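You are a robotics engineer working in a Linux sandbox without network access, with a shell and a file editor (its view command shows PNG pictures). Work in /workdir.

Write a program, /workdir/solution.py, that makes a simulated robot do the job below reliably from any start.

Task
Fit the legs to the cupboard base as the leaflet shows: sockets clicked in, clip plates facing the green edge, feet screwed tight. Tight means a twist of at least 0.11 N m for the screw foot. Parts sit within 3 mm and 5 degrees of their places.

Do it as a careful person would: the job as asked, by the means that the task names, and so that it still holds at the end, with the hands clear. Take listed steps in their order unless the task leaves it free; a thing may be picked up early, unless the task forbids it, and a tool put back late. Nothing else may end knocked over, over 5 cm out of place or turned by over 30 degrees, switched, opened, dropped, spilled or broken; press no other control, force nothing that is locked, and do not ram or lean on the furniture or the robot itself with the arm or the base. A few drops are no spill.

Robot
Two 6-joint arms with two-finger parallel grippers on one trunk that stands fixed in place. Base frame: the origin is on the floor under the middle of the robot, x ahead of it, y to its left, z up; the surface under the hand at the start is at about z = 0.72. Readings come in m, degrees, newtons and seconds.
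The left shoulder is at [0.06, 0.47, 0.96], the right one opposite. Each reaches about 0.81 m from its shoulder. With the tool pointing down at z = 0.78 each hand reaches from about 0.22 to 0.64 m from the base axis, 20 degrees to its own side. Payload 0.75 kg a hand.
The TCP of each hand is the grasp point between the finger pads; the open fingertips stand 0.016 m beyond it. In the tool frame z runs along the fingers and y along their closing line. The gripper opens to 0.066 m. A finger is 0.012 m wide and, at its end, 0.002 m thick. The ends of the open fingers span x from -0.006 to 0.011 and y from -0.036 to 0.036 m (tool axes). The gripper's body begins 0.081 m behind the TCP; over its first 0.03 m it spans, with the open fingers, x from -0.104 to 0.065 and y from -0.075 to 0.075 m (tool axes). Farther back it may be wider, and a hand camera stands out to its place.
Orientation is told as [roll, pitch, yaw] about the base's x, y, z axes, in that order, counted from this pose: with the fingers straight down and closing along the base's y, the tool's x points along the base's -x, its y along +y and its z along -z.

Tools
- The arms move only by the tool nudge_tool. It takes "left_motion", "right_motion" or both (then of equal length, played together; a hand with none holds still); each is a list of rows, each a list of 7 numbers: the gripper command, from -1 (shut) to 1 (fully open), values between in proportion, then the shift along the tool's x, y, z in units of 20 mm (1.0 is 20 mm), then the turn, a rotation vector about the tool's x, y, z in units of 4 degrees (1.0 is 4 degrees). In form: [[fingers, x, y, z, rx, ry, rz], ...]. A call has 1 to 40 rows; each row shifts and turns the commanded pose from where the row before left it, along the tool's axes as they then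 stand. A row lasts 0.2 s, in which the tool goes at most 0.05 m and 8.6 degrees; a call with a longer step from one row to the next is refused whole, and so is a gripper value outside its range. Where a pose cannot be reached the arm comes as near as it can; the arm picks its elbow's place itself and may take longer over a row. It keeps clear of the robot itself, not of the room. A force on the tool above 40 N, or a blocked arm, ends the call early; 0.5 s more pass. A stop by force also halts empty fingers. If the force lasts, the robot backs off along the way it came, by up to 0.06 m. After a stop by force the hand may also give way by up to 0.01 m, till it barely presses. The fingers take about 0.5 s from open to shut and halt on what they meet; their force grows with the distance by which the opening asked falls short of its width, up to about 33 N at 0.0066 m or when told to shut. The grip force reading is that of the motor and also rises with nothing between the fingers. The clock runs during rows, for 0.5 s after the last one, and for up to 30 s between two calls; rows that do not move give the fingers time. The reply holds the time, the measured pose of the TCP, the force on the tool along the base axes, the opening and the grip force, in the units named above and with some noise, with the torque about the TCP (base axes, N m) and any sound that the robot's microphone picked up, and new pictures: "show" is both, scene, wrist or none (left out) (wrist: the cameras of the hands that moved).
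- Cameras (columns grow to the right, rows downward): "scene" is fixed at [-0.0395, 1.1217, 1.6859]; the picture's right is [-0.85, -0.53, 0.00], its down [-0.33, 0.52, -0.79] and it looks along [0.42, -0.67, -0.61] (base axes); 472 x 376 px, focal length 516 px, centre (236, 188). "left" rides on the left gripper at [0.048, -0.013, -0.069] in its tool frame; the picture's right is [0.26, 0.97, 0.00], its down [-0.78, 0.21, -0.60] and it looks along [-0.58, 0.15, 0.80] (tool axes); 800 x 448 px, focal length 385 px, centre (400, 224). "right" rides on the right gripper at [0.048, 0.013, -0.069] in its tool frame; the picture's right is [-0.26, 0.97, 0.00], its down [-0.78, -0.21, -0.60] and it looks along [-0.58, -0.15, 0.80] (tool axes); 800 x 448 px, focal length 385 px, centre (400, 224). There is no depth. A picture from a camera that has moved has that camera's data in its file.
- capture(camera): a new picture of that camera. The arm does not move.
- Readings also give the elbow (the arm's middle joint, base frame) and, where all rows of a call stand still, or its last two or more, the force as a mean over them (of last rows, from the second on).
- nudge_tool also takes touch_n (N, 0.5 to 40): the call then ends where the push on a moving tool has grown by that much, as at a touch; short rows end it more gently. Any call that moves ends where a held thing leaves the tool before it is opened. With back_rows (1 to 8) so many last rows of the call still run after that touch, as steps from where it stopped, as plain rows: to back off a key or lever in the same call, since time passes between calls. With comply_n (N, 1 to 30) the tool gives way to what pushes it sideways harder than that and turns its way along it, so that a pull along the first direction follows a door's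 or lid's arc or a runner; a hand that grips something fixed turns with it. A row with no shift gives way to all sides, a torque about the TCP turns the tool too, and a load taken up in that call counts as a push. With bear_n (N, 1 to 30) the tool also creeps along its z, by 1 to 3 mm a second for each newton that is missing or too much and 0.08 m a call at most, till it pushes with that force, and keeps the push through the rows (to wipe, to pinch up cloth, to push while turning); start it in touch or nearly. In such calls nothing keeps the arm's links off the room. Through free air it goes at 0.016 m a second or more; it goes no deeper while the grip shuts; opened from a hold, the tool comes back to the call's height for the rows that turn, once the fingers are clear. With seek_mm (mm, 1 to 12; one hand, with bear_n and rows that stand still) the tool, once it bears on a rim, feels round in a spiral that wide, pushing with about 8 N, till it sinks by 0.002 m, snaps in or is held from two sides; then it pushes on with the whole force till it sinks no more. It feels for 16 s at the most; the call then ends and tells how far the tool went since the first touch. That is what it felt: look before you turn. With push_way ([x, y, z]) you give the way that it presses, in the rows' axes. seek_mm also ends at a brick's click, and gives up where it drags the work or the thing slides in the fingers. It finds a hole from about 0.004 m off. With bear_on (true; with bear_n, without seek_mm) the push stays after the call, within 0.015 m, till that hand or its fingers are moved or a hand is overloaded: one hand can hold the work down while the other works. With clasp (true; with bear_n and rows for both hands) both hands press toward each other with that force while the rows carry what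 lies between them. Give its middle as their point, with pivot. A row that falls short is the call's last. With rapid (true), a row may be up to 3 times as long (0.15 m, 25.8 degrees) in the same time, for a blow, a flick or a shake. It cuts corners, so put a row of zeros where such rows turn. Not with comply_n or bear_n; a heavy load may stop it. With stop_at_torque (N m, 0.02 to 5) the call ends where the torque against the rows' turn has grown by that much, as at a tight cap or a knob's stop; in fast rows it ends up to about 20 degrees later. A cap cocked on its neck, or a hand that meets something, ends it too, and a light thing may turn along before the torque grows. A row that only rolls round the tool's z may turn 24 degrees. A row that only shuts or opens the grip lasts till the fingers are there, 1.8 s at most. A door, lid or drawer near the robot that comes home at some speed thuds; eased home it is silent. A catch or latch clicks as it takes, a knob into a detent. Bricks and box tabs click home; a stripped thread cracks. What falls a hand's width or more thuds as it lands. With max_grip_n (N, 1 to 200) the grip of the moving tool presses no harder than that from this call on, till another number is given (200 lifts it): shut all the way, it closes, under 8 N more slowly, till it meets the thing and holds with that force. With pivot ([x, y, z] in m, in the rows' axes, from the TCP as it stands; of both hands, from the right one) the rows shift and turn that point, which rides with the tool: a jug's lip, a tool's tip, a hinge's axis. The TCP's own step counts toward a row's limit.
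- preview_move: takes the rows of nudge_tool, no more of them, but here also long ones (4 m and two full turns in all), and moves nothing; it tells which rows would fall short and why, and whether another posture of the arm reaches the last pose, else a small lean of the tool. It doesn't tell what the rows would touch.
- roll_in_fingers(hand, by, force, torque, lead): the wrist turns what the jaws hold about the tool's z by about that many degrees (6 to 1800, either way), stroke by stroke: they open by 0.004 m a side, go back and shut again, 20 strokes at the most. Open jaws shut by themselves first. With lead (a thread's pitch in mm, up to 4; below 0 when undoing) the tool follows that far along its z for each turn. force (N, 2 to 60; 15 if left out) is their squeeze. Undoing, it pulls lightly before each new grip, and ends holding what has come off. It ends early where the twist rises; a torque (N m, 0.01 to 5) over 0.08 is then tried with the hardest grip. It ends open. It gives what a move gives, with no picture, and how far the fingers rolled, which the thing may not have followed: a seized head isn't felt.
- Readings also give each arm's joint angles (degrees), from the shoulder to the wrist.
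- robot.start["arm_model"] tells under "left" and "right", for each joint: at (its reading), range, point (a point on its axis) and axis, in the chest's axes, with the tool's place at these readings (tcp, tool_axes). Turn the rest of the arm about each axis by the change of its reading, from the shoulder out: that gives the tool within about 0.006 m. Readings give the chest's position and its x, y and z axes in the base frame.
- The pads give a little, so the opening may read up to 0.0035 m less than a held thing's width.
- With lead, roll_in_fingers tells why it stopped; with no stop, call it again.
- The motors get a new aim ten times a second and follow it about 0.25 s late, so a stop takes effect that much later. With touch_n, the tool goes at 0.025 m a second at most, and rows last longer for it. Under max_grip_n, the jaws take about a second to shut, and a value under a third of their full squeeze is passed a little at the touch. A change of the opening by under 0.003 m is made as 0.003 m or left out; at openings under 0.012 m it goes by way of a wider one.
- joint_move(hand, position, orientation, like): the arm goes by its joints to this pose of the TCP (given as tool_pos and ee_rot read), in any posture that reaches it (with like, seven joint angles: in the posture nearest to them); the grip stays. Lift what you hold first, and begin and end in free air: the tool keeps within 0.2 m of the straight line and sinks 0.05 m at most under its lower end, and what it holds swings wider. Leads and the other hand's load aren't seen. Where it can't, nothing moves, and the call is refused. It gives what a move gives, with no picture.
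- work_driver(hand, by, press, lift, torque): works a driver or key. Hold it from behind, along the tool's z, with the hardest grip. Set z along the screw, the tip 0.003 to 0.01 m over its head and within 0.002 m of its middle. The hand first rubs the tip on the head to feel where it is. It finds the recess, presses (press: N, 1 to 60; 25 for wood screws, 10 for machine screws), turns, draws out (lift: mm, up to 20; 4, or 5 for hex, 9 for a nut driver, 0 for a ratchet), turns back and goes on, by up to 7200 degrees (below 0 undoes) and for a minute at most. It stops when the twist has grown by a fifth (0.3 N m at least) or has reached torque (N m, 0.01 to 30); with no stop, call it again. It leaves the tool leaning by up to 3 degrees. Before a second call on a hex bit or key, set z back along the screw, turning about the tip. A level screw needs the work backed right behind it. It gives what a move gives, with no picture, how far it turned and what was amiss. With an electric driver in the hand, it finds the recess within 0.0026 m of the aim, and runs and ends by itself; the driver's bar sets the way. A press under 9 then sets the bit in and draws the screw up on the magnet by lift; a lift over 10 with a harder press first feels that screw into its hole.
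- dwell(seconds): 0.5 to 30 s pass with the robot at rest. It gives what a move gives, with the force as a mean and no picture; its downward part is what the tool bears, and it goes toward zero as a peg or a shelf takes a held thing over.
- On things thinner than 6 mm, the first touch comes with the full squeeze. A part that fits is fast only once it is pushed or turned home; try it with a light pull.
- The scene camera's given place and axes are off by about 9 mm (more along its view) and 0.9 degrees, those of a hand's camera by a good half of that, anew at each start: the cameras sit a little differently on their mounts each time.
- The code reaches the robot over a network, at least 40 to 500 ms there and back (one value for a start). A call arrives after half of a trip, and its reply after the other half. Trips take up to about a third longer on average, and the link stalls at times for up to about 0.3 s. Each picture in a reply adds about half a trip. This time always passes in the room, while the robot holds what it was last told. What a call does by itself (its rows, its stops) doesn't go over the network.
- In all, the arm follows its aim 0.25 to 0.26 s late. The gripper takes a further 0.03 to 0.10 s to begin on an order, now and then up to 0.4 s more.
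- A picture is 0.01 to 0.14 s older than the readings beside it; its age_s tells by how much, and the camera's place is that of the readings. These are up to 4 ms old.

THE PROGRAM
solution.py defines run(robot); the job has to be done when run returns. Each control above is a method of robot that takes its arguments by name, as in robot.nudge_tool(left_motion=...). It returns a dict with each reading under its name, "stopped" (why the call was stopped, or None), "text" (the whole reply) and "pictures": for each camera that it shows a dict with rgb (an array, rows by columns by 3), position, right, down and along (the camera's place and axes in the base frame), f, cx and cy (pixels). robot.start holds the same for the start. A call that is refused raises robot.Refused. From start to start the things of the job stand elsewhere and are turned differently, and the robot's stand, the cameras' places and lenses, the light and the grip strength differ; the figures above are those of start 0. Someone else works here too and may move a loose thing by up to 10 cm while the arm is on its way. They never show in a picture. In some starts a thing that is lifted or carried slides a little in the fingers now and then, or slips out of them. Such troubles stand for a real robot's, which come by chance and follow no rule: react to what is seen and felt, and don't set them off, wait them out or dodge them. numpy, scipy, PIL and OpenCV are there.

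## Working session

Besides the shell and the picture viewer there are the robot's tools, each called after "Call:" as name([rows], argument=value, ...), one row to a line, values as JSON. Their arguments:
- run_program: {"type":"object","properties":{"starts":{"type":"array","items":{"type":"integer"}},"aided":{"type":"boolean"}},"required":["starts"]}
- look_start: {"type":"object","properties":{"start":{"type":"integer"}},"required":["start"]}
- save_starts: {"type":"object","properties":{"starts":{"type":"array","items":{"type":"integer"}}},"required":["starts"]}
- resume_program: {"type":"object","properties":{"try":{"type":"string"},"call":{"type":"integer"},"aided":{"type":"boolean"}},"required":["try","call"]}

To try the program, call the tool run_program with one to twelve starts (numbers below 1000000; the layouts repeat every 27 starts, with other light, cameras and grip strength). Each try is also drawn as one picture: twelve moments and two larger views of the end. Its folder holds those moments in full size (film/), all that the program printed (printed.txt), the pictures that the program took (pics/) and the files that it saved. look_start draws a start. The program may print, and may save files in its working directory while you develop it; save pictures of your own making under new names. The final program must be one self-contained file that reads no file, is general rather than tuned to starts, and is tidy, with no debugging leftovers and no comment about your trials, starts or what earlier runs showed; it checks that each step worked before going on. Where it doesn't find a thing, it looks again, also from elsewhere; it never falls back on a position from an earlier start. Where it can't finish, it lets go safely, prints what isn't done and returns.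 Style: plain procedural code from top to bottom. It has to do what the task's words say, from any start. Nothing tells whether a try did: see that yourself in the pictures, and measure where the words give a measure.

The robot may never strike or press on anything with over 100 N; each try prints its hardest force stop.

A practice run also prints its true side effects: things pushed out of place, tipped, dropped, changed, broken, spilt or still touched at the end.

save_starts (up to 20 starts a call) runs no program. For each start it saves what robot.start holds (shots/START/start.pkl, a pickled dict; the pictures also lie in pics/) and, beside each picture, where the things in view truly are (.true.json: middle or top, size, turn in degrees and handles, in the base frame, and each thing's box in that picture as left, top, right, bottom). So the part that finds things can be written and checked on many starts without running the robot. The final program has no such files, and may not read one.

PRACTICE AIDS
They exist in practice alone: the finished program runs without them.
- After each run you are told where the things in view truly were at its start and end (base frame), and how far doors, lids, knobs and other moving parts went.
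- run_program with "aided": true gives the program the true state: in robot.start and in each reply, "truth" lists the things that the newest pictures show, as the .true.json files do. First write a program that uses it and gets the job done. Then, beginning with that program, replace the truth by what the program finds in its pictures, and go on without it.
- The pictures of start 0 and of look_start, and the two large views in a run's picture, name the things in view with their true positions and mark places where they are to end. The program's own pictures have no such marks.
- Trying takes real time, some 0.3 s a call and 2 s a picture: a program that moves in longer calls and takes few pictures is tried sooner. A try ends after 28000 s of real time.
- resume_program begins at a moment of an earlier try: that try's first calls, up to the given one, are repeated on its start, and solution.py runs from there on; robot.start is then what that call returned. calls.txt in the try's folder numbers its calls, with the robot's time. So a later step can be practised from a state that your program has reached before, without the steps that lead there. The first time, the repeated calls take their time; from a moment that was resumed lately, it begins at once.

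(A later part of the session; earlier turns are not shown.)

```bash
cd /workdir; cat src/d_move.py src/e_calib.py
```

```text
# ---------------------------------------------------------------- moving the arms

FULL_OPENING = 0.066
JOINT_LOW = np.array([-165, -92, 23, -165, 9, -168]) * DEG
JOINT_HIGH = np.array([165, 68.5, 165, 165, 120, 168]) * DEG
AIM_LOW = np.array([-174, -103, 16, -174, 4, -174]) * DEG
AIM_HIGH = np.array([174, 69.6, 175, 174, 125, 174]) * DEG
STIFFNESS = np.array([80.0, 195.0, 240.0, 20.0, 70.0, 20.0])
SHOULDER_DOWN = np.array([0, 1.0, 0, 0, 0, 0])
LONGEST_REACH = 0.6035
TRAVEL_Z = 0.91
BACK_OFF = 0.06
PARKED = backward(shift(0.2, 0, 0.03) @ FINGERS_DOWN)
PAD = np.array([0.003, 0, 0.007])


def within_limits(q):
    return bool(((q > JOINT_LOW) & (q < JOINT_HIGH)).all())


def unknown_play():
    return {"play": np.zeros((6, 2)), "play_doubt": np.tile(np.diag([0.5, 0.15]) ** 2, (6, 1, 1))}


def new_arm(start, hand):
    q = read_joints(start, hand)
    return {"hand": hand, "q": q, "aim": q.copy(), "grip": 1.0, "opening": FULL_OPENING, **unknown_play(),
            "mount": inverse(shift(*SHOULDERS[hand]) @ forward(q)) @ picture_pose(start["pictures"][hand]),
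            "model": np.r_[np.zeros(6), SHOULDERS[hand], np.zeros(9)], "sightings": [], "part": None, "parked": False}


def tool_of(arm):
    return true_tool(arm["model"], arm["q"])


def resting_error(arm, q, way):
    """How far friction and weight leave each joint from its aim, after moving it in the given directions."""
    load = weight_on(q)
    middle = np.array([0, 0.24 * load[1] - 0.9, -0.13 * load[2], 0.2, 0.3 + 0.6 * load[4], 0])
    half = np.array([0.15, 0.14 * abs(load[1]), 0.55, 0.2, 0.35, 0.25])
    return (middle + arm["play"][:, 0] - way * (half + arm["play"][:, 1])) * DEG


def learn_play(arm, way, missed):
    """Update the middle and the half width of each joint's play from how far a gentle move has missed."""
    for joint in np.flatnonzero(np.abs(way) > 0.9):
        effect = np.array([1, -np.sign(way[joint])])
        doubt = arm["play_doubt"][joint] + np.diag([0.12, 0.04]) ** 2
        gain = doubt @ effect / (effect @ doubt @ effect + 0.18 ** 2)
        arm["play"][joint] = np.clip(arm["play"][joint] + gain * np.clip(missed[joint] / DEG, -1.2, 1.2), -1.5, 1.5)
        arm["play_doubt"][joint] = doubt - np.outer(gain, effect @ doubt)


def note_reply(job, reply):
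    job["reply"] = reply
    for hand in HANDS:
        arm = job[hand]
        arm["q"], arm["opening"] = read_joints(reply, hand), reply[hand + "_grip_width"]
        if arm["part"]:
            arm["part"]["pose"] = tool_of(arm) @ arm["held"]
            arm["part"]["fast"] |= arm["part"]["kind"] == "socket" and "snap" in reply["text"]


def row_steps(q_from, q_to, stride):
    """Joint angles on the straight way between two postures, a row apart."""
    marks = [forward(q_from + (q_to - q_from) * share) for share in np.linspace(0, 1, 5)]
    steps = np.array([to_step(inverse(A) @ B) for A, B in zip(marks, marks[1:])])
    need = max(np.linalg.norm(steps[:, :3], axis=1).max() / stride, np.linalg.norm(steps[:, 3:], axis=1).max() / (7 * DEG))
    count = max(1, int(np.ceil(4 * need)))
    return [q_from + (q_to - q_from) * (i + 1) / count for i in range(count)]


def rows_for(aims, grips):
    poses = [forward(q) for q in aims]
    return [[float(grip), *(to_step(inverse(A) @ B) / np.repeat([0.02, 4 * DEG], 3)).tolist()]
            for A, B, grip in zip(poses, poses[1:], grips)]


def send(job, arm, rows, **options):
    arm["parked"] = False
    note_reply(job, job["robot"].nudge_tool(**{arm["hand"] + "_motion": rows}, **options))
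    return job["reply"]


def drive(job, arm, goals, stride=0.045, **options):
    """Send the motors through a list of aims; False if they were stopped on the way."""
    aims = [arm["aim"]]
    for goal in goals:
        aims += row_steps(aims[-1], np.clip(goal, AIM_LOW, AIM_HIGH), stride)
    rows = rows_for(aims, [arm["grip"]] * len(aims))
    for first in range(0, len(rows), 40):
        reply = send(job, arm, rows[first:first + 40], **(options if first + 40 >= len(rows) else {}))
        arm["aim"] = aims[min(first + 40, len(rows))]
        if reply["stopped"] or "out of reach" in reply["text"]:
            arm["aim"] = arm["q"].copy()
            return False
    return True


def restate_aim(job, arm):
    """Tell the motors their aim afresh: it creeps while the wrist turns something that is fixed."""
    T, robot = shift(*SHOULDERS[arm["hand"]]) @ forward(arm["aim"]) @ FINGERS_DOWN, job["robot"]
    try:
        note_reply(job, robot.joint_move(hand=arm["hand"], position=T[:3, 3].tolist(), like=job["reply"][arm["hand"] + "_joint angles"],
                                         orientation=Rotation.from_matrix(T[:3, :3]).as_euler("xyz", degrees=True).tolist()))
    except robot.Refused:
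        ease(job, arm)


def push_offsets(arm, q, force):
    """How far past its place each joint must aim for the finger pads to push with a force."""
    here, *beside = (moved(true_tool(arm["model"], q + 1e-5 * unit), PAD) for unit in np.eye(7, 6, -1))
    return (beside - here) / 1e-5 @ force / STIFFNESS


def aims_along(arm, path, stride, error, force=None):
    """Aims that take the joints through a list of postures, each past its place by what friction will keep back."""
    aims, before, way = [], arm["q"], np.zeros(6)
    for goal in path:
        for q in row_steps(before, goal, stride):
            way = np.clip((q - before) / (0.08 * DEG), -1, 1)
            error = error + np.abs(way) * (resting_error(arm, q, np.sign(way)) - error)
            aims.append(q - error + (0 if force is None else push_offsets(arm, q, force)))
            before = q
    return aims, way


def follow(job, arm, path, stride=0.03, learn=False, force=None, **options):
    """Take the joints through a list of postures. A gentle move in free air may be used to learn their play."""
    aims, way = aims_along(arm, path, stride, arm["q"] - arm["aim"], force)
    if not drive(job, arm, aims + aims[-1:] * ("show" in options), **options):
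        return False
    if learn:
        learn_play(arm, way, arm["q"] - path[-1])
    return True


def in_reach(arm, tool):
    """The posture for a tool pose, drawn in toward the shoulder where that is too far out."""
    wrist = moved(tool, (0, 0, -WRIST_TO_TCP)) - arm["model"][6:9]
    over = max(0.0, 1 - np.sqrt(LONGEST_REACH ** 2 - wrist[2] ** 2) / length(wrist[:2]))
    return joints_for(arm["model"], shift(*(-over * wrist[:2])) @ tool)


def straight(arm, tool, start=None):
    """Postures that take the tool along a straight line."""
    start = tool_of(arm) if start is None else start
    count = 1 + int(length(tool[:3, 3] - start[:3, 3]) / 0.02)
    return [in_reach(arm, between(start, tool, (i + 1) / count)) for i in range(count)]


def backed_off(arm, tool):
    """The tool drawn back along its fingers, and set steeper where the wrist would else come straight."""
    toward = heading(tool[:3, 2])
    for steeper in np.arange(0, 21, 5) * DEG:
        back = tool @ shift(z=-BACK_OFF)
        back[:3, :3] = (turn_z(toward) @ turn_y(steeper) @ turn_z(-toward) @ tool)[:3, :3]
        q = in_reach(arm, back)
        if within_limits(q) and q[4] > 15 * DEG:
            break
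    return back


def grip_for(opening):
    return float(np.clip(2 * opening / FULL_OPENING - 1, -1, 1))


def set_fingers(job, arm, opening, **options):
    arm["grip"] = grip_for(opening)
    return drive(job, arm, [arm["aim"]], **options)


def miss_of(arm, tool, point=PAD):
    return moved(tool_of(arm), point) - moved(tool, point)


def settle(job, arm, tool, point=PAD, within=1.0 * MM, tries=4):
    """In free air, correct the joints till a point that rides with the tool stands at its place."""
    for left in range(tries, -1, -1):
        miss = miss_of(arm, tool, point)
        if length(miss[:2]) < within and abs(miss[2]) < within + 1.5 * MM:
            return True
        if not left or not follow(job, arm, [in_reach(arm, tool)], stride=0.008, learn=length(miss) < 0.008):
            return False


def ease(job, arm):
    """Take the load off the joints without moving them."""
    return drive(job, arm, [arm["q"] - resting_error(arm, arm["q"], np.zeros(6))], 0.012)

# ---------------------------------------------------------------- learning where the arms truly are

MODEL_SPREAD = np.r_[np.full(6, 0.06), 0.03, 0.03, 0.002, 0.004, 0.004, 0.009, np.full(3, 0.007), np.full(3, 0.001)]


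def camera_slopes(arm, q):
    """How the camera's pose changes with each figure of the arm's model."""
    back = inverse(true_camera(arm["model"], arm["mount"], q))
    changes = [back @ true_camera(arm["model"] + 1e-5 * unit, arm["mount"], q) for unit in np.eye(18)]
    return np.array([[T[0, 3], T[1, 3], T[2, 3], T[2, 1], T[0, 2], T[1, 0]] for T in changes]).T / 1e-5


def refit_model(arm, afresh=False):
    """Fit the arm's model to all camera poses that the panel has shown, and to the fingers' place in the picture."""
    for _ in range(5 if afresh else 2):
        known = np.diag(MODEL_SPREAD ** -2)
        told = known @ (arm["guess"] - arm["model"])
        if "fingers" in arm:
            known[9:15, 9:15] += arm["fingers"]["known"]
            told[9:15] += arm["fingers"]["known"] @ (arm["fingers"]["step"] - arm["model"][9:15])
        for sighting in arm["sightings"]:
            if afresh or "slopes" not in sighting:
                sighting["slopes"] = camera_slopes(arm, sighting["q"])
            miss = to_step(inverse(true_camera(arm["model"], arm["mount"], sighting["q"])) @ sighting["camera"])
            sighting["misfit"] = miss @ sighting["known"] @ miss
            weight = sighting["known"] / (1 if afresh else 1 + sighting["misfit"] / 20)
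            known += sighting["slopes"].T @ weight @ sighting["slopes"]
            told += sighting["slopes"].T @ weight @ miss
        arm["doubt"] = np.linalg.inv(known)
        arm["model"] = arm["model"] + arm["doubt"] @ told


def blurred(known, spread):
    """What is still known after an unknown step of the given spread."""
    return np.linalg.inv(np.linalg.inv(known + np.eye(6)) + spread)


def sight_panel(view, outline, spread, reaches):
    """The camera's pose as the panel's edges show it."""
    found = fit([view], view["camera"], inverse(view["camera"]), outline, spread, reaches)
    found["camera"] = view["camera"] @ from_step(-np.linalg.solve(found["known"] + np.linalg.inv(spread) / 100, found["told"]))
    found["likely"] = inverse(found["pose"]) @ view["camera"]
    return found


def add_sighting(arm, q, found):
    arm["sightings"].append({"q": q, "camera": found["camera"], "known": blurred(found["known"], spread_of(0.3 * MM, 0.04 * DEG))})


def finger_outline(view, T):
    points, outward = silhouette(view, T, finger_blades(view["opening"]))
    tips = points[:, 2] > -0.018
    return points[tips], outward[tips], np.ones(tips.sum())


def sight_fingers(arm, views):
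    """The camera's place on its mount, from the fingers' outline: they alone stay dark in all pictures."""
    usual = np.percentile([view["grey"] for view in views], 65, axis=0).astype(np.float32)
    tries = []
    for x, y, z in product((-4, 4), (-4, 4), (-16, -8, 0, 8, 16)):
        camera = arm["mount"] @ shift(x * MM, y * MM, z * MM)
        view = dict(views[0], grey=usual, camera=camera, hidden=np.zeros(usual.shape, np.uint8))
        found = fit([view], camera, inverse(camera), finger_outline, spread_of(6 * MM, 0.5 * DEG), (20, 10, 5, 2))
        tries.append((found["share"], inverse(found["pose"]) @ camera))
    camera = max(tries, key=lambda one: one[0])[1]
    found = fit([dict(view, camera=camera)], camera, inverse(camera), finger_outline, spread_of(6 * MM, 0.5 * DEG), (3, 2, 2))
    if found["share"] > 0.4:
        arm["fingers"] = {"step": to_step(inverse(arm["mount"]) @ inverse(found["pose"]) @ camera),
                          "known": blurred(found["known"], spread_of(0.3 * MM, 0.15 * DEG))}
        arm["model"][9:12] = arm["fingers"]["step"][:3]
    return found


def renew(arm, view):
    """Give a view the camera's pose as the arm's model now has it, and mark what the fingers hide."""
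    view["camera"] = true_camera(arm["model"], arm["mount"], view["q"])
    fingers = paint(view, true_tool(arm["model"], view["q"]), finger_pieces(view["opening"]))
    view["hidden"] = widened(fingers, 4 if "fingers" in arm else 20)


def calibrate(arm, views):
    """Fit the arm's model to pictures of the panel; True if they agree with it."""
    arm["guess"] = arm["model"].copy()
    sight_fingers(arm, views)
    for reaches in ((24, 16, 10, 6, 3, 2), (6, 3, 2, 2)):
        first_pass = not arm["sightings"]
        arm["sightings"] = []
        for view in views:
            renew(arm, view)
            turns = (-4 * DEG, 0, 4 * DEG) if first_pass and len(arm["sightings"]) < 3 else (0,)
            tries = [sight_panel(dict(view, camera=view["camera"] @ from_step([0, 0, 0, a, b, 0])), panel_outline,
                                 spread_of(0.01, 0.05), reaches)
                     for a in turns for b in turns]
            found = max(tries, key=lambda one: one["on_edge"])
            if found["on_edge"] > 120:
                add_sighting(arm, view["q"], found)
                if first_pass:
                    refit_model(arm, afresh=True)
        refit_model(arm, afresh=True)
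        refit_model(arm)
    arm["lasting"] = arm["model"]
    for view in views:
        renew(arm, view)
    return sum(sighting["misfit"] < 30 for sighting in arm["sightings"]) >= 4


def view_from(job, arm):
    """The hand camera's picture of the last reply, with what the fingers hide marked."""
    view = new_view(job["reply"]["pictures"][arm["hand"]], true_camera(arm["model"], arm["mount"], arm["q"]))
    view.update(q=arm["q"], opening=arm["opening"], hand=arm["hand"])
    renew(arm, view)
    return view


def look_posture(arm, point, distance, turn, tilt):
    """The posture within reach that looks at a point from about the wished distance, side and tilt."""
    toward = heading(np.asarray(point) - arm["model"][6:9])
    for less, more in sorted(product((0, 0.3, 0.6, 1), np.arange(0, 50, 5) * DEG), key=lambda pair: 0.3 * pair[0] + pair[1]):
        tool = aimed(toward + turn * (1 - less), tilt + more)
        camera = tool @ arm["mount"]
        tool[:3, 3] = point - camera[:3, 2] * distance - camera[:3, 3]
        tool[2, 3] = max(tool[2, 3], TRAVEL_Z + 0.04 * np.sin(max(tilt + more, 0)))
        q = joints_for(arm["model"], tool)
        if within_limits(q):
            return q
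    return None


def look(job, arm, point, distance, turn, tilt):
    """Views of a point: one, or none where the arm cannot get there."""
    q = look_posture(arm, np.asarray(point, float), distance, turn * DEG * SIDE[arm["hand"]], tilt * DEG)
    if q is None or not travel(job, arm, q, show="wrist"):
        return []
    return [view_from(job, arm)]


def park(job, arm):
    if not arm["parked"]:
        travel(job, arm, PARKED)
        arm["parked"] = True


def spot_panel(view):
    """The rough pose of the white panel in a picture: a bright, even square with darker surroundings."""
    cell = 0.006
    xs, ys = np.arange(-0.3, 0.3, cell), np.arange(-0.45, 0.45, cell)
    at, seen = grid_pixels(view, xs, ys, PANEL_Z)
    white = sample(view["blue"], at) * seen
    best, place = 35, None
    u, v = np.meshgrid(*[np.arange(-36, 37) * cell] * 2, indexing="ij")
    for yaw in np.arange(-40, 41, 8) * DEG:
        out = np.maximum(np.abs(u * np.cos(yaw) + v * np.sin(yaw)), np.abs(v * np.cos(yaw) - u * np.sin(yaw)))
        means = []
        for area in (out < 0.125, (out > 0.14) & (out < 0.165)):
            total, squares, share = (cv2.filter2D(layer.astype(np.float32), -1, area / area.sum(), borderType=cv2.BORDER_CONSTANT)
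                                     for layer in (white, white ** 2, seen))
            mean = total / np.maximum(share, 0.5)
            means.append((mean, np.sqrt(np.abs(squares / np.maximum(share, 0.5) - mean ** 2)), share))
        score = (means[0][0] - means[0][1] - means[1][0]) * (means[1][2] > 0.45)
        i, j = np.unravel_index(score.argmax(), score.shape)
        if score[i, j] > best:
            best, place = score[i, j], shift(xs[i], ys[j]) @ turn_z(yaw)
    return place


def colour_along(views, x):
    """The middle colour of a line across the panel."""
    line = np.c_[np.full(21, x), np.linspace(-0.1, 0.1, 21), np.full(21, PANEL_Z)]
    colours = [(1.0, 1.0, 1.0)]
    for view in views:
        at = pixels(view, moved(inverse(view["camera"]), line))
        colours += list(sample(view["rgb"], at[inside(view, at) & (sample(view["hidden"], at) == 0)]))
    return np.median(colours, axis=0)


def green_edge_in_front(views):
    red, green, blue = colour_along(views, -0.137) / colour_along(views, -0.05)
    return green > red and green > 1.15 * blue


PANEL_LOOKS = [((-0.03, 0), 0.35, 0, 5), ((0, 0), 0.3, 35, 20), ((-0.02, 0), 0.32, -30, 12), ((0.03, 0), 0.32, 10, 35),
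               ((-0.03, 0), 0.25, -15, 20), ((-0.1, 0), 0.36, 0, -5), ((-0.03, 0), 0.21, 20, 30)]


def find_panel(job, arm):
    """Find the panel with this arm's camera, and learn from it how the arm truly stands; returns the pictures."""
    for across, turn in ((0, 0), (0.2, -20), (-0.2, 20), (0, 30), (0, -30)):
        arm["model"] = np.r_[np.zeros(6), SHOULDERS[arm["hand"]] - (WORK_AHEAD, 0, 0), np.zeros(9)]
        arm["sightings"] = []
        arm.pop("guess", None)
        views = look(job, arm, (-0.03, across, PANEL_Z), 0.42, turn, 8)
        place = spot_panel(views[0]) if views else None
        if place is None:
            continue
        arm["model"][6:9] = moved(inverse(place), arm["model"][6:9])
        arm["model"][0] -= heading(place[:3, 0])
        for point, distance, side, tilt in PANEL_LOOKS:
            views += look(job, arm, (*point, PANEL_Z), distance, side, tilt)
        if calibrate(arm, views) and green_edge_in_front(views):
            return views
    return []
```

```bash
cd /workdir; cat src/f_parts.py
```

```text
# ---------------------------------------------------------------- finding the parts

CELL = 0.003
RIM = 20
GRID = [np.arange(-0.33, 0.2, CELL), np.arange(-0.48, 0.48, CELL), np.arange(TABLE_Z, 0.85, CELL)]


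def darkness(view):
    """1 where a pixel is as dark as the black parts, 0 where it is as light as the board."""
    if "dark" not in view:
        value = cv2.medianBlur(view["rgb"].max(axis=2), 5).astype(np.float32)
        usual = np.clip(np.median(value[view["hidden"] == 0]), 130, 185)
        view["dark"] = np.clip((0.68 - value / usual) / 0.16, 0, 1).astype(np.float32)
    return view["dark"]


def sweep(views):
    """Two volumes: the share of views in which a cell is dark, by its height over the ground under it,
    and how a cell stands out as a thin light line, by its height over the table."""
    xs, ys, zs = GRID
    sums = np.zeros((len(zs), len(xs), len(ys), 3), np.float32)
    for view in views:
        seen = (view["hidden"] == 0).astype(np.float32)
        layers = cv2.merge([seen, darkness(view) * seen, view["blue"] * seen])
        lens = np.array([[view["f"], 0, view["centre"][0]], [0, view["f"], view["centre"][1]], [0, 0, 1]])
        for k, z in enumerate(zs):
            H = lens @ inverse(view["camera"])[:3] @ np.array([[0, CELL, xs[0]], [CELL, 0, ys[0]], [0, 0, z], [0, 0, 1]])
            depth = (H[2, 0] * np.arange(len(ys)) + H[2, 1] * np.arange(len(xs))[:, None] + H[2, 2]).astype(np.float32)
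            weight = np.clip((0.62 - depth) / 0.3, 0, 1) * (depth > 0.05)
            sums[k] += cv2.warpPerspective(layers, H, depth.shape[::-1], flags=cv2.INTER_LINEAR | cv2.WARP_INVERSE_MAP) * weight[..., None]
    count = np.maximum(sums[..., 0], 1.2)
    blue = sums[..., 2] / count
    lines = np.array([cv2.morphologyEx(layer, cv2.MORPH_TOPHAT, np.ones((3, 3))) for layer in blue])
    ground = np.round((ground_under(block(xs, ys, (0,))) - TABLE_Z) / CELL).astype(int).reshape(len(xs), len(ys))
    dark = np.take_along_axis(sums[..., 1] / count, np.minimum(np.arange(32)[:, None, None] + ground, len(zs) - 1), axis=0)
    return [np.pad(volume, ((0, 0), (RIM, RIM), (RIM, RIM))) for volume in (dark, np.minimum(lines, 20) / 20)]


def gathered(volume, points, levels):
    """The volume's mean over a set of points, for the points set down on each cell of the given levels."""
    total = np.zeros((len(levels), volume.shape[1] - 2 * RIM, volume.shape[2] - 2 * RIM), np.float32)
    for i, j, k in np.round(points / CELL).astype(int):
        total += volume[np.clip(levels + k, 0, len(volume) - 1), RIM + i:RIM + i + total.shape[1], RIM + j:RIM + j + total.shape[2]]
    return total / len(points)


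def peaks(scored, levels, least, count):
    """The best poses, well apart, among pairs of a turned pose and its scores at each place."""
    best, which, turns = -np.inf, 0, []
    for T, scores in scored:
        which = np.where(scores > best, len(turns), which)
        best = np.maximum(best, scores)
        turns.append(T)
    found = []
    while len(found) < count and best.max() > least:
        k, i, j = np.unravel_index(best.argmax(), best.shape)
        found.append(shift(GRID[0][i], GRID[1][j], GRID[2][levels[k]]) @ turns[which[k, i, j]])
        best[:, max(i - 7, 0):i + 8, max(j - 7, 0):j + 8] = -1
    return found


def round_guesses(dark, kind, slant, sunk):
    """Where a black part may rest, leaning by slant: its inside is dark in all views, its surroundings are not."""
    points = block(*[np.arange(-0.036, 0.037, 0.006)] * 2, np.arange(sunk + 0.003, 0.1, 0.005))
    out = outside_by(kind, points)
    body, shell = points[out < -0.002], points[(out > 0.004) & (out < 0.009)]
    body, shell = (some[np.linspace(0, len(some) - 1, 50).astype(int)] for some in (body, shell))
    level, scored = np.zeros(1, int), []
    for yaw in np.arange(0, 180 if kind == "tube" else 360, 15) * DEG if slant % 180 else (0,):
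        T = turn_z(yaw) @ turn_y(slant * DEG) @ shift(*np.negative(MIDDLES[kind]))
        T[2, 3] -= lowest(kind, T) + sunk
        around = moved(T, shell)
        scored.append((T, 2 * gathered(dark, moved(T, body), level) - 1 - gathered(dark, around[around[:, 2] > 0.006], level)))
    return [shift(z=ground_under(moved(T, MIDDLES[kind])) - TABLE_Z) @ T for T in peaks(scored, level, 0.05, 18)]


def clip_guesses(lines, slant):
    """Where a clip may rest: the top faces of its ring and its plate show as thin light lines."""
    tops = np.vstack([arc(0.0185, 0.018), block((0.028,), np.linspace(-0.02, 0.02, 9), (0.026,))]) - (0, 0, 0.018)
    gaps = np.array([(0, 0, 0), (0.009, 0, 0), (-0.009, 0, 0), (0, 0.009, 0), (0, -0.009, 0), (-0.019, 0, 0)])
    levels = np.arange(5, 20)
    turns = [turn_z(toward) @ turn_y(slant * DEG) @ turn_z(yaw - toward)
             for toward in (np.arange(0, 360, 45) * DEG if slant else (0,)) for yaw in np.arange(0, 360, 20) * DEG]
    scored = ((T @ shift(z=-0.018), gathered(lines, moved(T, tops), levels) - 0.5 * gathered(lines, moved(T, gaps), levels)) for T in turns)
    return peaks(scored, levels, 0.3, 4)


def round_outline(kind, view, T):
    """A round part's silhouette; from near by, also the rim of its bore and the outer edges of a tube's rings."""
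    edges = [silhouette(view, T, PIECES[kind])]
    seen, eye = inverse(view["camera"]) @ T, (inverse(T) @ view["camera"])[:3, 3]
    if kind in BORES and length(eye - MIDDLES[kind]) < 0.2:
        radius, top = BORES[kind]
        if eye[2] - top > 0.1 * length(eye[:2]):
            edges.append(loop_edges(view, T, ring(radius, top)))
        if kind == "tube":
            for z, way in ((0.0758, -1), (0.0818, 1)):
                near_side = moved(turn_z(heading(eye) - 45 * DEG), ring(0.016, z)[:11])[::way]
                edges.append(along_edges(view, seen, near_side[:-1], near_side[1:]))
    points, outward = (np.vstack(column) for column in zip(*edges))
    placed = moved(T, points)
    shown = placed[:, 2] > ground_under(placed) + 0.002
    return points[shown], outward[shown], np.ones(shown.sum())


def clip_outline(view, T):
    """The edges of a clip's top faces, which from afar are light lines; from near by, also its plate's silhouette."""
    seen, eye = inverse(view["camera"]) @ T, (inverse(T) @ view["camera"])[:3, 3]
    points, outward = loop_edges(view, T, np.vstack([arc(0.0205, 0.018), arc(0.0165, 0.018)[::-1]]))
    shown = (points[:, 0] > -0.013) & ((points[:, 0] < 0.018) | (np.abs(points[:, 1]) > 0.0095))
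    if eye[0] > 0.026:
        shown &= sample(widened(paint(view, T, [CLIP_PLATE]), 2), pixels(view, moved(seen, points))) == 0
    edges = [(points[shown], outward[shown]), loop_edges(view, T, CLIP_PLATE[[1, 5, 7, 3]])]
    if length(eye) < 0.2:
        points, outward = silhouette(view, T, PIECES["clip"])
        shown = (points[:, 0] > 0.0259) & (points[:, 2] < 0.025)
        edges.append((points[shown], outward[shown]))
    points, outward = (np.vstack(column) for column in zip(*edges))
    return points, outward, np.full(len(points), 0 if length(eye) < 0.2 else -1)


def hiding(view, parts):
    """The view with the given parts left out of account."""
    mask = np.zeros_like(view["hidden"])
    for part in parts:
        paint(view, part["pose"], PIECES[part["kind"]], mask)
    return dict(view, hidden=view["hidden"] | widened(mask, 3))


# What may explain a picture of the panel, from the usual to the rare: the joints' unread play and the panel's slide,
# with how far to seek its edges, and how many of their points must be found.
SURPRISES = [(0.04 * DEG, 0.2 * MM, (8, 4, 2, 2), 60, 0.6), (0.3 * DEG, 0.5 * MM, (12, 6, 3, 2, 2), 80, 0.7),
             (0.3 * DEG, 8 * MM, (30, 16, 8, 4, 2, 2), 110, 0.8)]


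def sight(job, arm, view):
    """Let what a view shows of the panel improve the arm's model: for good, and a little more for this posture alone."""
    arm["model"] = arm["lasting"]
    renew(arm, view)
    slopes, shown = camera_slopes(arm, view["q"]), hiding(view, job["parts"])
    shoves = np.zeros((18, 3))
    shoves[[6, 7, 0, 6, 7], [0, 1, 2, 2, 2]] = 1, 1, 4, -4 * arm["model"][7], 4 * arm["model"][6]
    for play, slide, reaches, least, share in SURPRISES:
        doubt, passing = arm["doubt"] + shoves @ shoves.T * slide ** 2, np.diag(np.r_[np.full(6, play ** 2), np.zeros(12)])
        spread = slopes @ (doubt + passing) @ slopes.T + spread_of(0.2 * MM, 0.03 * DEG)
        found = sight_panel(shown, panel_outline, 4 * spread + spread_of(1 * MM, 0.2 * DEG), reaches)
        miss, weight = to_step(inverse(view["camera"]) @ found["camera"]), blurred(found["known"], spread)
        if found["on_edge"] > least and found["share"] > share and miss @ weight @ miss < 20:
            arm["lasting"] = arm["lasting"] + doubt @ slopes.T @ weight @ miss
            arm["model"] = arm["lasting"] + passing @ slopes.T @ weight @ miss
            arm["doubt"] = doubt - doubt @ slopes.T @ weight @ slopes @ doubt
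            break
    renew(arm, view)
    return view


def views_of(views, point, most=8):
    """The nearest views that show a point."""
    near = []
    for view in views:
        here = moved(inverse(view["camera"]), point)
        at = pixels(view, here)[None]
        if here[2] > 0.03 and inside(view, at, 15)[0] and sample(view["hidden"], at)[0] == 0:
            near.append((length(here), view))
    return [view for _, view in sorted(near, key=lambda pair: pair[0])[:most]]


def fit_part(views, kind, T, spread, reaches, frame=None):
    """Fit a part's outline to the views. Its "worth" is high where the outline lies on edges and nothing gainsays it."""
    frame = shift(*moved(T, MIDDLES[kind])) if frame is None else frame
    outline = clip_outline if kind == "clip" else partial(round_outline, kind)
    found = fit(views, frame, inverse(frame) @ T, outline, spread, reaches, "blue" if kind == "clip" else "tone")
    found["worth"] = found["share"] * min(1, found["in_sight"] / 60)
    if kind != "clip":
        light = 0
        for view in views:
            points, outward, _ = outline(view, found["pose"])
            at = pixels(view, moved(inverse(view["camera"]) @ found["pose"], points)) - 3 * outward
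            matt = (points[:, 2] < 0.044) | (kind != "foot")
            light += (matt & inside(view, at) & (sample(view["hidden"], at) == 0) & (sample(darkness(view), at) < 0.3)).sum()
        found["worth"] -= light / max(found["in_sight"], 1)
    return found


def ringed_end_up(views, T):
    """A tube's pose with z toward the end that bears the light rings."""
    marks = []
    for view in views:
        eye = (inverse(T) @ view["camera"])[:2, 3]
        line = block(*(eye / length(eye) * 0.016)[:, None], np.arange(-3, 89) * MM)
        grey = sample(view["grey"], pixels(view, moved(inverse(view["camera"]) @ T, line)))
        ends = np.array([grey[:24], grey[::-1][:24]])
        floor = np.maximum(np.minimum.accumulate(ends, axis=1), np.minimum.accumulate(ends[:, ::-1], axis=1)[:, ::-1])
        marks.append((ends - floor).max(axis=1))
    low_end, high_end = np.median(marks, axis=0)
    return (T @ shift(z=0.085) @ turn_y(np.pi) if low_end > high_end + 8 else T), np.median(marks, axis=0)


def clashes(kind, T, parts):
    here = moved(T, MIDDLES[kind])
    return any(length((here - middle(part))[:2]) < 0.028 for part in parts)


def missing(job, kind):
    return COUNTS[kind] - sum(part["kind"] == kind for part in job["parts"])


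def new_part(kind, T, leg=None):
    return {"kind": kind, "pose": T, "leg": leg, "fast": False, "failed": [], "waiting": False}


def on_leg(job, kind, leg):
    return next((part for part in job["parts"] if part["kind"] == kind and part["leg"] == leg), None)


def way_in(job, kind, leg):
    """A part's poses where it first meets a leg and where it comes to rest, on the axis of what carries it."""
    height, slide, carrier = SEATS[kind]
    axis = on_leg(job, carrier, leg)["pose"] if carrier else shift(*HOLES[leg])
    return [shift(*moved(axis, (0, 0, PANEL_Z + z - axis[2, 3]))[:2], PANEL_Z + z) @ turn_z(np.pi) for z in (height + slide, height)]


def detect_on_legs(job, views):
    """Add to the known parts those that have been lost from sight, but sit on a leg."""
    for kind, leg in STEPS:
        carrier = SEATS[kind][2]
        if missing(job, kind) and not on_leg(job, kind, leg) and (not carrier or on_leg(job, carrier, leg)):
            part = new_part(kind, way_in(job, kind, leg)[1], leg)
            shown = views_of(views, middle(part))
            if len(shown) > 1 and sight_resting(job, shown, part, least=0.58):
                job["parts"].append(part)


def detect(job, views):
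    """Add to the known parts those that the views show; standing ones are sought first."""
    dark, lines = sweep(views)
    for rests, slants, spread, least in ((STANDING, (0,), spread_of((6 * MM, 6 * MM, 2 * MM), (1 * DEG, 1 * DEG, 8 * DEG)), 0.72),
                                         (STANDING + FALLEN, (0, 20, 38), spread_of(6 * MM, 8 * DEG), 0.45)):
        guesses = []
        if any(missing(job, kind) for kind in DRUMS):
            guesses += [(rest[0], T) for rest in rests for T in round_guesses(dark, *rest)]
        if missing(job, "clip"):
            guesses += [("clip", T) for slant in slants for T in clip_guesses(lines, slant)]
        tried = []
        for kind, T in guesses:
            near = views_of(views, moved(T, MIDDLES[kind]))
            if len(near) >= 2 and not clashes(kind, T, job["parts"]):
                near = [hiding(view, job["parts"]) for view in near]
                found = fit_part(near, kind, T, spread, (9, 5, 3))
                if found["worth"] > 0.3:
                    tried.append((fit_part(near, kind, found["pose"], spread, (5, 3, 3)), kind, near))
        taken = list(job["parts"])
        for found, kind, near in sorted(tried, key=lambda one: -one[0]["worth"]):
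            T = ringed_end_up(near, found["pose"])[0] if kind == "tube" else found["pose"]
            if found["worth"] > least and not clashes(kind, T, taken):
                taken.append(new_part(kind, T))
                job["parts"] += taken[-1:] if missing(job, kind) else []


def in_the_way(job, part):
    """The parts that may hide a part. A clip on a leg lies in front of its socket and of its tube's lower half."""
    others = [other for other in job["parts"] if other is not part]
    if part["kind"] != "clip" or part["leg"] is None:
        return others
    return ([other for other in others if other["leg"] != part["leg"] or other["kind"] == "foot"]
            + [dict(on_leg(job, "tube", part["leg"]), kind="tube over clip")])


def sight_part(job, views, part, starts, spread, frame=None, least=0.45):
    """Correct a part's pose from views of it, trying from several poses; False if they don't show it there."""
    views, best = [hiding(view, in_the_way(job, part)) for view in views], {"worth": least}
    for T in starts:
        found = fit_part(views, part["kind"], T, spread, (16, 10, 5, 3, 2), frame)
        best = found if found["worth"] > best["worth"] + 0.02 else best
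        if best["worth"] > 0.85:
            break
    part["pose"] = best.get("pose", part["pose"])
    return "pose" in best


def sight_resting(job, views, part, least=0.45):
    """As sight_part, for a part that is loose on the bench or sits on a leg."""
    starts = [shift(z=z * MM) @ part["pose"] for z in (0, 4, -4)]
    if part["leg"] is None:
        tilt = 1.5 * DEG if lean(part["pose"]) < 8 * DEG else 5 * DEG
        return sight_part(job, views, part, starts, spread_of((5 * MM, 5 * MM, 2 * MM), (tilt, tilt, 8 * DEG)))
    if part["kind"] == "clip":
        starts += [part["pose"] @ turn_z(turn * DEG) for turn in (12, -12, 24, -24, 36, -36)]
    spread = spread_of((0.6 * MM, 0.6 * MM, 3 * MM), (2.5 * DEG, 2.5 * DEG, 8 * DEG))
    return sight_part(job, views, part, starts, spread, shift(*HOLES[part["leg"]]), least)


def forget(job, part):
    job["parts"] = [other for other in job["parts"] if other is not part]


SURVEY_LOOKS = [((-0.14, 0.27), 0.33, -35, 0), ((0.05, 0.25), 0.3, -25, 5), ((-0.14, 0.25), 0.33, 45, 0), ((0.04, 0.24), 0.3, 40, 5),
                ((-0.17, 0.05), 0.33, 35, 0), ((-0.17, 0.05), 0.33, -25, -8), ((-0.14, -0.15), 0.36, -10, 20)]
WIDER_LOOKS = [((0.05, 0.4), 0.3, 0, 10), ((-0.1, 0.4), 0.3, -40, 0), ((-0.24, 0.36), 0.3, 20, -15), ((-0.25, 0.22), 0.3, -30, -15),
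               ((-0.25, 0.1), 0.3, 10, -15), ((-0.25, -0.02), 0.3, -20, -5), ((-0.05, 0.18), 0.28, 0, 0), ((0.08, 0.05), 0.3, 10, 25)]


def looks_with(job, arm, looks):
    """Views from a list of looks that are told for the left arm, and mirrored for the right."""
    return [sight(job, arm, view) for (x, y), distance, turn, tilt in looks
            for view in look(job, arm, (x, y * SIDE[arm["hand"]], 0.77), distance, turn, tilt)]


def search(job, near=None, views=()):
    """Look for the parts that are missing: first round a place, then over the whole bench. True if all are known."""
    views = list(views)
    rounds = [[(hand, looks) for hand in HANDS] for looks in (SURVEY_LOOKS, WIDER_LOOKS)]
    if near is not None:
        rounds.insert(0, [(hand, [((near[0], near[1] * SIDE[hand]), 0.34, turn, tilt) for turn, tilt in ((-40, 0), (0, 15), (45, 0))])
                          for hand in HANDS if near[1] * SIDE[hand] > -0.12])
    for one in rounds:
        for hand, looks in one:
            views += looks_with(job, job[hand], looks)
        for part in job["parts"]:
            shown = views_of(views, middle(part))
            if part["leg"] is None and len(shown) > 2 and not sight_resting(job, shown, part):
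                forget(job, part)
        detect_on_legs(job, views)
        detect(job, views)
        if not any(missing(job, kind) for kind in COUNTS):
            return True
    return False
```

```bash
cd /workdir; cat src/g_plan.py src/h_work.py
```

```text
# ---------------------------------------------------------------- choosing grasps and ways

# For each kind: the height on its axis at which it is gripped, its width there, and the opening that goes round it.
GRIPS = {"socket": (0.034, 0.04, 0.06), "tube": (0.062, 0.032, 0.052), "clip": (0.014, 0.041, 0.064), "foot": (0.04, 0.05, 0.066)}
MAP_CELL, MAP_CORNER, MAP_SIZE = 0.002, np.array([-0.6, -0.8]), (480, 800)
MARGINS = ((0.01, 0.0), (0.006, 0.7), (0.004, 2.0), (0.0, 8.0))
RELAY_SPOTS = [(-0.03, 0), (-0.09, 0), (0.02, 0), (-0.04, 0.05), (-0.04, -0.05), (-0.215, 0), (-0.215, 0.08), (-0.215, -0.08),
               (-0.215, 0.16), (-0.215, -0.16), (-0.08, 0.21), (-0.08, -0.21)]


def spaced(low, high):
    return np.linspace(low, high, int(np.ceil((high - low) / 0.012)) + 1)


def shell_points(xs, ys, zs):
    points = block(spaced(*xs), spaced(*ys), spaced(*zs))
    return points[((points == points.min(axis=0)) | (points == points.max(axis=0))).any(axis=1)]


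BODY_POINTS = np.vstack([shell_points((-0.036, 0.036), (-0.078, 0.078), (-0.12, -0.078)),
                         shell_points((-0.106, 0.067), (-0.036, 0.036), (-0.14, -0.078)),
                         shell_points((0.032, 0.068), (-0.034, 0.034), (-0.08, -0.06)),
                         shell_points((-0.04, 0.04), (-0.04, 0.04), (-0.23, -0.14))])


def hand_points(opening):
    pieces = finger_pieces(opening)
    blades = [piece[:4] + share * (piece[4:] - piece[:4]) for piece in pieces[::3] for share in np.linspace(0, 1, 14)]
    return np.vstack([BODY_POINTS, *pieces, *blades, *[(blade[:2] + blade[2:]) / 2 for blade in blades]])


def terrain(job, without=None):
    """Maps of how high things stand, widened by several margins. Behind the board and at the robot it keeps well clear."""
    if "bare" not in job:
        points = block(*[MAP_CORNER[i] + MAP_CELL * np.arange(MAP_SIZE[i]) for i in (0, 1)], (0,)).reshape(*MAP_SIZE, 3)
        x, y = points[..., 0], points[..., 1]
        job["bare"] = np.max([ground_under(points), np.minimum(TABLE_Z + 2.2 * (x - 0.165), 0.98),
                              0.79 * ((x > 0.04) & (y < -0.385)), 0.78 * (x < job["right"]["model"][6] + 0.14)], axis=0).astype(np.float32)
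    heights = job["bare"].copy()
    pieces = [moved(part["pose"], piece) for part in job["parts"] if part is not without for piece in PIECES[part["kind"]]]
    for piece in sorted(pieces, key=lambda points: points[:, 2].max()):
        cells = np.round((piece[:, :2] - MAP_CORNER) / MAP_CELL).astype(np.int32)
        cv2.fillConvexPoly(heights, cv2.convexHull(cells[:, ::-1].copy()), float(piece[:, 2].max()))
    return [widened(heights, round(margin / MAP_CELL)) + margin / 4 for margin, _ in MARGINS]


def heights_at(heights, points):
    i, j = np.clip(np.round((points[:, :2] - MAP_CORNER) / MAP_CELL).astype(int), 0, np.array(MAP_SIZE) - 1).T
    return heights[i, j]


def crowding(maps, points):
    """The cost of how near the points come to things; endless where they are inside."""
    for heights, (_, cost) in zip(maps, MARGINS):
        if (points[:, 2] > heights_at(heights, points)).all():
            return cost
    return np.inf


def strain(q):
    """The cost of a posture that is twisted, stooping, or near a straight elbow or wrist."""
    if not within_limits(q):
        return np.inf
    shoulder, elbow, roll, wrist, twist = q[1:] / DEG
    return length([max(0, shoulder - 62) / 3, max(0, 40 - elbow) / 14, roll / 60, max(0, 35 - wrist) / 12, twist / 130]) ** 2


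def cheapest(arm, maps, points, tools, rise=0.04):
    """Of several tool poses the one that is easiest to reach and roomiest, with its cost."""
    best = (np.inf, None)
    costs = [strain(joints_for(arm["model"], tool)) for tool in tools]
    for index in np.argsort(costs):
        cost, tool = costs[index], tools[index]
        if cost >= best[0]:
            break
        if all(within_limits(joints_for(arm["model"], near)) for near in (shift(z=rise) @ tool, backed_off(arm, tool))):
            cost += crowding(maps, moved(tool, points))
            best = min(best, (cost, tool), key=lambda pair: pair[0])
    return best


def swept_points(kind):
    """The open hand on its way in along the fingers."""
    points = hand_points(GRIPS[kind][2])
    return np.vstack([points - (0, 0, back) for back in (0, BACK_OFF / 2, BACK_OFF)])


def grasps(kind):
    """The tool's poses in a part's frame, each with a cost. A grip by the very fingertips reaches a little farther."""
    if kind == "clip":
        choices = [(toward + side, tilt, higher, 0, (side / 20) ** 2 + (tilt / 15) ** 2 + higher * 400) for toward in (0, 180)
                   for side in (-16, 0, 16) for tilt in range(-30, 31, 10) for higher in (0, 0.004)]
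    else:
        choices = [(0, tilt, 0, 0, (tilt / 40) ** 2) for tilt in np.arange(-140, 141, 5)]
        choices += [(0, tilt, 0.002, 0.005, (tilt / 40) ** 2 + 3) for tilt in (45, 47.5, 50, 52.5, 55, 57.5) if kind != "foot"]
    return [(shift(z=GRIPS[kind][0] + higher) @ aimed(toward * DEG, tilt * DEG) @ shift(*-PAD) @ shift(z=-short), cost)
            for toward, tilt, higher, short, cost in choices]


def spun(kind, T, grasp, step=10):
    """The tool's poses for one grasp on a part; round parts can be gripped from any side that keeps the jaws level."""
    if kind == "clip":
        tools = [T @ grasp]
    else:
        T = T @ turn_z(heading(T[2, :2]) - heading(grasp[:3, 1]) + np.pi / 2)
        tools = [T @ turn_z(spin * DEG) @ grasp for spin in (range(0, 360, step) if abs(T[2, 2]) > 0.97 else (0, 180))]
    return [tool for tool in tools if tool[2, 2] < -0.45]


def options(job, maps, kind, T, keys=None):
    """For each hand and grasp with which a part at T can be taken or put: the cost and the tool's pose."""
    found, points, choices = {}, swept_points(kind), grasps(kind)
    for hand, index in product(HANDS, range(len(choices))) if keys is None else keys:
        if length(T[:3, 3] - job[hand]["model"][6:9]) < 0.83:
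            cost, tool = cheapest(job[hand], maps, points, spun(kind, T, choices[index][0]))
            if cost < np.inf:
                found[hand, index] = (cost + choices[index][1] / 2, tool)
    return found


def best_link(taking, putting, failed=()):
    """The cheapest hand and grasp that serves at both ends; those that have failed are shunned."""
    return min(((taking[key][0] + putting[key][0] + 2 * len(failed) + 3 * failed.count(key), key) for key in taking if key in putting),
               default=(np.inf, None))


def relay_poses(job, kind, slant):
    """Free, level places on which a part can be set down."""
    places = []
    for x, y in RELAY_SPOTS:
        if all(length(middle(part)[:2] - (x, y)) > 0.07 for part in job["parts"]):
            for yaw in range(0, 360, 60) if kind == "clip" or slant else (0,):
                T = turn_z(yaw * DEG) @ turn_y(slant * DEG) @ shift(*np.negative(MIDDLES[kind]))
                places.append(shift(x, y, ground_under(np.array([x, y, 0])) - lowest(kind, T)) @ T)
    return places


def plan_move(job, kind, goal):
    """Which loose part to take and how. Where no single grasp brings one to the goal, "relay" is where to set it down first."""
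    loose = [part for part in job["parts"] if part["kind"] == kind and part["leg"] is None]
    maps = terrain(job)
    putting = options(job, maps, kind, goal)
    plans = []

    def consider(takings, place, ends, extra):
        for part, taking in zip(loose, takings):
            cost, key = best_link(taking, ends, part["failed"])
            if key:
                plans.append({"cost": cost + extra + part["waiting"] * (-3 if place is None else 3), "part": part, "key": key,
                              "grasp": inverse(part["pose"]) @ taking[key][1], "relay": place})

    consider([options(job, terrain(job, part), kind, part["pose"], putting) for part in loose], None, putting, 0)
    if putting and min((plan["cost"] for plan in plans), default=np.inf) > 9:
        takings = [options(job, terrain(job, part), kind, part["pose"]) for part in loose]
        keys = set(putting).union(*takings)
        for slant in [0] + [rest[1] for rest in FALLEN if rest[0] == kind and 60 < rest[1] < 120]:
            for place in relay_poses(job, kind, slant) if not (slant and plans) else ():
                there = options(job, maps, kind, place, keys)
                consider(takings, place, there, 4 + min(best_link(there, putting)[0], 50))
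    return min(plans, key=lambda plan: plan["cost"], default=None)


def travel(job, arm, q, stride=0.03, **options):
    """Go to a posture by the lowest way that clears everything."""
    if q is not PARKED:
        park(job, job[OTHER[arm["hand"]]])
    if "guess" not in arm:
        return follow(job, arm, [q], **options)
    points = hand_points(arm["opening"])
    if arm["part"]:
        points = np.vstack([points, moved(arm["held"], np.vstack(PIECES[arm["part"]["kind"]]))])
    heights = terrain(job, arm["part"])[0]
    start, end = tool_of(arm), true_tool(arm["model"], q)
    for z in np.arange(0.8, 1.05, 0.02):
        up, down = (in_reach(arm, shift(z=max(z - T[2, 3], 0)) @ T) for T in (start, end))
        passed = np.vstack([moved(true_tool(arm["model"], up + share * (down - up)), points) for share in np.linspace(0, 1, 25)])
        if (passed[:, 2] > heights_at(heights, passed) + (0.035 if arm["part"] else 0.025)).all():
            break
    path = [up] * bool(z > start[2, 3]) + [down] * bool(z > end[2, 3])
    return follow(job, arm, path + [q], stride, **options)


# ---------------------------------------------------------------- taking and putting parts

HOVER = 0.03
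GAP = 0.004
PECKS = np.vstack([np.zeros((2, 3)), ring(1.6 * MM, 0, 4)[[0, 2, 1, 3]], ring(2.8 * MM, 0, 7)])
PRESSES = {"socket": (10, 14, 18, 21, 24, 24, 27, 27, 30, 30, 33, 33, 36), "tube": (3, 6, 9, 12, 15), "clip": (3, 6, 9, 12, 15), "foot": (3, 5)}


def fresh_view(job, arm):
    return sight(job, arm, view_from(job, arm))


def look_again(job, arm, part):
    """Correct a part's pose from two sides; False if the pictures don't show it."""
    views = [sight(job, arm, view) for turn in (-30, 30) for view in look(job, arm, middle(part), 0.24, turn, 10)]
    return sight_resting(job, views, part)


def find_again(job, arm, part):
    """Look for a part that the last picture didn't show at its place: from two more sides, then all about."""
    carries = part["leg"] is not None and any(SEATS[other["kind"]][2] == part["kind"] for other in job["parts"] if other["leg"] == part["leg"])
    if not look_again(job, arm, part) and not carries and not (part["fast"] and part["kind"] == "socket"):
        forget(job, part)
        search(job, middle(part))


def holding(arm):
    return arm["opening"] > 0.014


def take_hold(job, arm, part, grasp):
    """Come up to a part, look at it, and shut the fingers on it. False where it isn't there or isn't gripped."""
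    _, width, opening = GRIPS[part["kind"]]
    arm["grip"] = grip_for(opening)
    if not travel(job, arm, in_reach(arm, backed_off(arm, part["pose"] @ grasp)), show="wrist"):
        return False
    if not sight_resting(job, [fresh_view(job, arm)], part):
        find_again(job, arm, part)
        return False
    tool = part["pose"] @ grasp
    near = tool @ shift(z=-0.035)
    there = (follow(job, arm, straight(arm, near), stride=0.008) and settle(job, arm, near, within=4 * MM)
             and follow(job, arm, straight(arm, tool), stride=0.006) and length(miss_of(arm, tool)) < 0.009)
    if there:
        settle(job, arm, tool, within=1.5 * MM, tries=2)
        set_fingers(job, arm, 0)
    if not there or not width - 0.008 < arm["opening"] < width + 0.004:
        draw_back(job, arm, opening)
        find_again(job, arm, part)
        return False
    held = inverse(tool_of(arm)) @ part["pose"]
    arm.update(part=part, held=shift(y=-moved(held, (0, 0, GRIPS[part["kind"]][0]))[1]) @ held)
    return True


def draw_back(job, arm, opening):
    """Open the fingers, and draw them back to where the camera sees what they held."""
    ease(job, arm)
    arm["part"] = None
    set_fingers(job, arm, opening)
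    return follow(job, arm, straight(arm, backed_off(arm, tool_of(arm))), stride=0.012, show="wrist")


def let_go(job, arm, place):
    """Release the held part, and see whether it has come to rest at its place."""
    part = arm["part"]
    clear = draw_back(job, arm, GRIPS[part["kind"]][2])
    part["pose"] = shift(z=place[2, 3] - part["pose"][2, 3]) @ part["pose"]
    if not clear or not sight_resting(job, [fresh_view(job, arm)], part):
        find_again(job, arm, part)


def sight_held(job, arm):
    """Correct how the part lies in the fingers from the newest picture; it may have slid or swung between them."""
    view = fresh_view(job, arm)
    pads = tool_of(arm) @ shift(*PAD)
    starts = [shift(z=-slid * MM) @ pads @ turn_y(swung * DEG) @ shift(*-PAD) @ arm["held"]
              for swung in (0, -15, 15) for slid in (0, 4, 8, 12, 16, 20, 25, -4)]
    if sight_part(job, [view], arm["part"], starts, spread_of((4 * MM, 0.8 * MM, 4 * MM), (2 * DEG, 7 * DEG, 2 * DEG)), pads):
        arm["held"] = inverse(tool_of(arm)) @ arm["part"]["pose"]


def carry_to(job, arm, T, stride, **options):
    """Take the held part straight to a pose."""
    return follow(job, arm, straight(arm, T @ inverse(arm["held"])), stride, **options) and holding(arm)


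def lift(job, arm):
    """Raise the held part in short steps, so that it doesn't jam in a holder. Where it sticks, ease off and pull harder."""
    part, start, pull = arm["part"], arm["part"]["pose"], 0
    depth = max(0.0, ground_under(middle(part)) - lowest(part["kind"], start))
    risen = 0.0
    while risen < depth + 2 * MM:
        if pull > 12 or not carry_to(job, arm, shift(z=risen + 0.009) @ start, 0.004, force=(0, 0, pull)):
            return False
        before, risen = risen, part["pose"][2, 3] - start[2, 3]
        if risen < before + 2 * MM:
            ease(job, arm)
            pull += 2
    return carry_to(job, arm, shift(z=depth + 0.02) @ start, 0.008)


def best_tool(job, arm, goal):
    """The cost and the tool's pose for bringing the held part to a goal."""
    kind = arm["part"]["kind"]
    return cheapest(arm, terrain(job, arm["part"]), swept_points(kind), spun(kind, goal, inverse(arm["held"])))


def hover_over(job, arm, goal, rise):
    """Carry the held part to above a goal and look at it there. Returns the goal, spun as the hand will have it."""
    for _ in range(3):
        tool = best_tool(job, arm, goal)[1]
        if tool is None or not travel(job, arm, in_reach(arm, shift(z=rise + HOVER) @ tool), show="wrist") or not holding(arm):
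            return None
        spun_goal = tool @ arm["held"]
        sight_held(job, arm)
        if within_limits(joints_for(arm["model"], spun_goal @ inverse(arm["held"]))):
            return spun_goal
    return None


def set_down(job, arm, place):
    place = hover_over(job, arm, place, 0)
    if place is None or not carry_to(job, arm, shift(z=GAP) @ place, 0.008):
        return False
    settle(job, arm, shift(z=GAP) @ place @ inverse(arm["held"]), within=2 * MM, tries=2)
    carry_to(job, arm, shift(z=-2 * MM) @ place, 0.003)
    arm["part"]["waiting"] = True
    let_go(job, arm, place)
    return True


def set_aside(job, arm):
    """Put the held part down on a free place: upright if that can be done, else as it hangs in the fingers."""
    kind = arm["part"]["kind"]
    spots = relay_poses(job, kind, 0)
    places = sorted(spots, key=lambda T: best_tool(job, arm, T)[0])[:2]
    for spot, tilt in product(spots, (20 * DEG, 0, 45 * DEG)):
        T = aimed(heading(spot[:3, 3] - arm["model"][6:9]), tilt) @ arm["held"]
        places.append(shift(*(moved(spot, MIDDLES[kind]) - moved(T, MIDDLES[kind]))[:2], lowest(kind, spot) - lowest(kind, T)) @ T)
    return any(holding(arm) and set_down(job, arm, place) for place in places)


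def press_home(job, arm, seat):
    """Press the held part down ever harder, steering the fingers to stay over its seat: a socket till it clicks."""
    part, tool, aside = arm["part"], seat @ inverse(arm["held"]), np.zeros(2)
    for force in PRESSES[part["kind"]]:
        miss = miss_of(arm, tool)
        if part["fast"] if part["kind"] == "socket" else miss[2] < 2 * MM:
            break
        aside = np.clip(aside - 1.2 * miss[:2], -0.008, 0.008)
        q = in_reach(arm, shift(*aside, miss[2] - 1 * MM) @ tool)
        drive(job, arm, [q - resting_error(arm, q, SHOULDER_DOWN) + push_offsets(arm, q, (0, 0, -force))], 0.012)


def put_on_leg(job, arm, leg):
    """Lower the held part into its seat. Where it lands on the rim, lift it, look, and try a little to one side."""
    part, kind = arm["part"], arm["part"]["kind"]
    mouth, seat = way_in(job, kind, leg)
    spun_seat = hover_over(job, arm, seat, SEATS[kind][1])
    if spun_seat is None:
        return False
    mouth[:3, :3] = seat[:3, :3] = spun_seat[:3, :3]
    for aside in PECKS:
        over = shift(*aside) @ mouth
        if not carry_to(job, arm, shift(z=GAP) @ over, 0.006, learn=True):
            return False
        settle(job, arm, shift(z=GAP) @ over @ inverse(arm["held"]), arm["held"][:3, 3], within=0.7 * MM)
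        carry_to(job, arm, shift(z=-0.012 if kind == "socket" else -0.009) @ over, 0.004)
        if holding(arm) and part["pose"][2, 3] < mouth[2, 3] - (2.5 if kind == "socket" else 4) * MM:
            break
        if not carry_to(job, arm, shift(z=0.012) @ over, 0.008, show="wrist"):
            return False
        sight_held(job, arm)
    else:
        return False
    if kind != "socket":
        carry_to(job, arm, seat, 0.006)
    press_home(job, arm, seat)
    part["leg"] = leg
    let_go(job, arm, seat)
    return True


def bring(job, kind, leg):
    """Take a loose part to its leg, or to a place from which it can be taken there."""
    plan = plan_move(job, kind, way_in(job, kind, leg)[1])
    if plan is None:
        search(job)
        return
    arm, part = job[plan["key"][0]], plan["part"]
    if take_hold(job, arm, part, plan["grasp"]):
        start = part["pose"]
        if not lift(job, arm):
            let_go(job, arm, start)
        elif put_on_leg(job, arm, leg) if plan["relay"] is None else set_down(job, arm, plan["relay"]):
            return
        elif not set_aside(job, arm):
            arm["part"] = None
            forget(job, part)
            search(job, middle(part))
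    part["failed"].append(plan["key"])
    arm.update(unknown_play())


def put_right(job, part):
    """Grip a part that isn't home on its leg, turn it as it should be, and press it down."""
    kind, seat = part["kind"], way_in(job, part["kind"], part["leg"])[1]
    maps = terrain(job, part)
    taking = options(job, maps, kind, part["pose"])
    key = best_link(taking, options(job, maps, kind, seat, taking), part["failed"])[1]
    if key is None:
        return
    part["failed"].append(key)
    arm = job[key[0]]
    if take_hold(job, arm, part, inverse(part["pose"]) @ taking[key][1]):
        if kind == "clip":
            turned = shift(*part["pose"][:3, 3]) @ turn_z(np.pi)
            for _ in range(3):
                if abs(wrapped(heading(part["pose"][:3, 0]) - np.pi)) > 0.7 * DEG:
                    carry_to(job, arm, turned, 0.006)
        else:
            seat = seat @ turn_z(heading((inverse(seat) @ part["pose"])[:3, 0]))
        press_home(job, arm, seat)
        let_go(job, arm, seat)
        restate_aim(job, arm)
```

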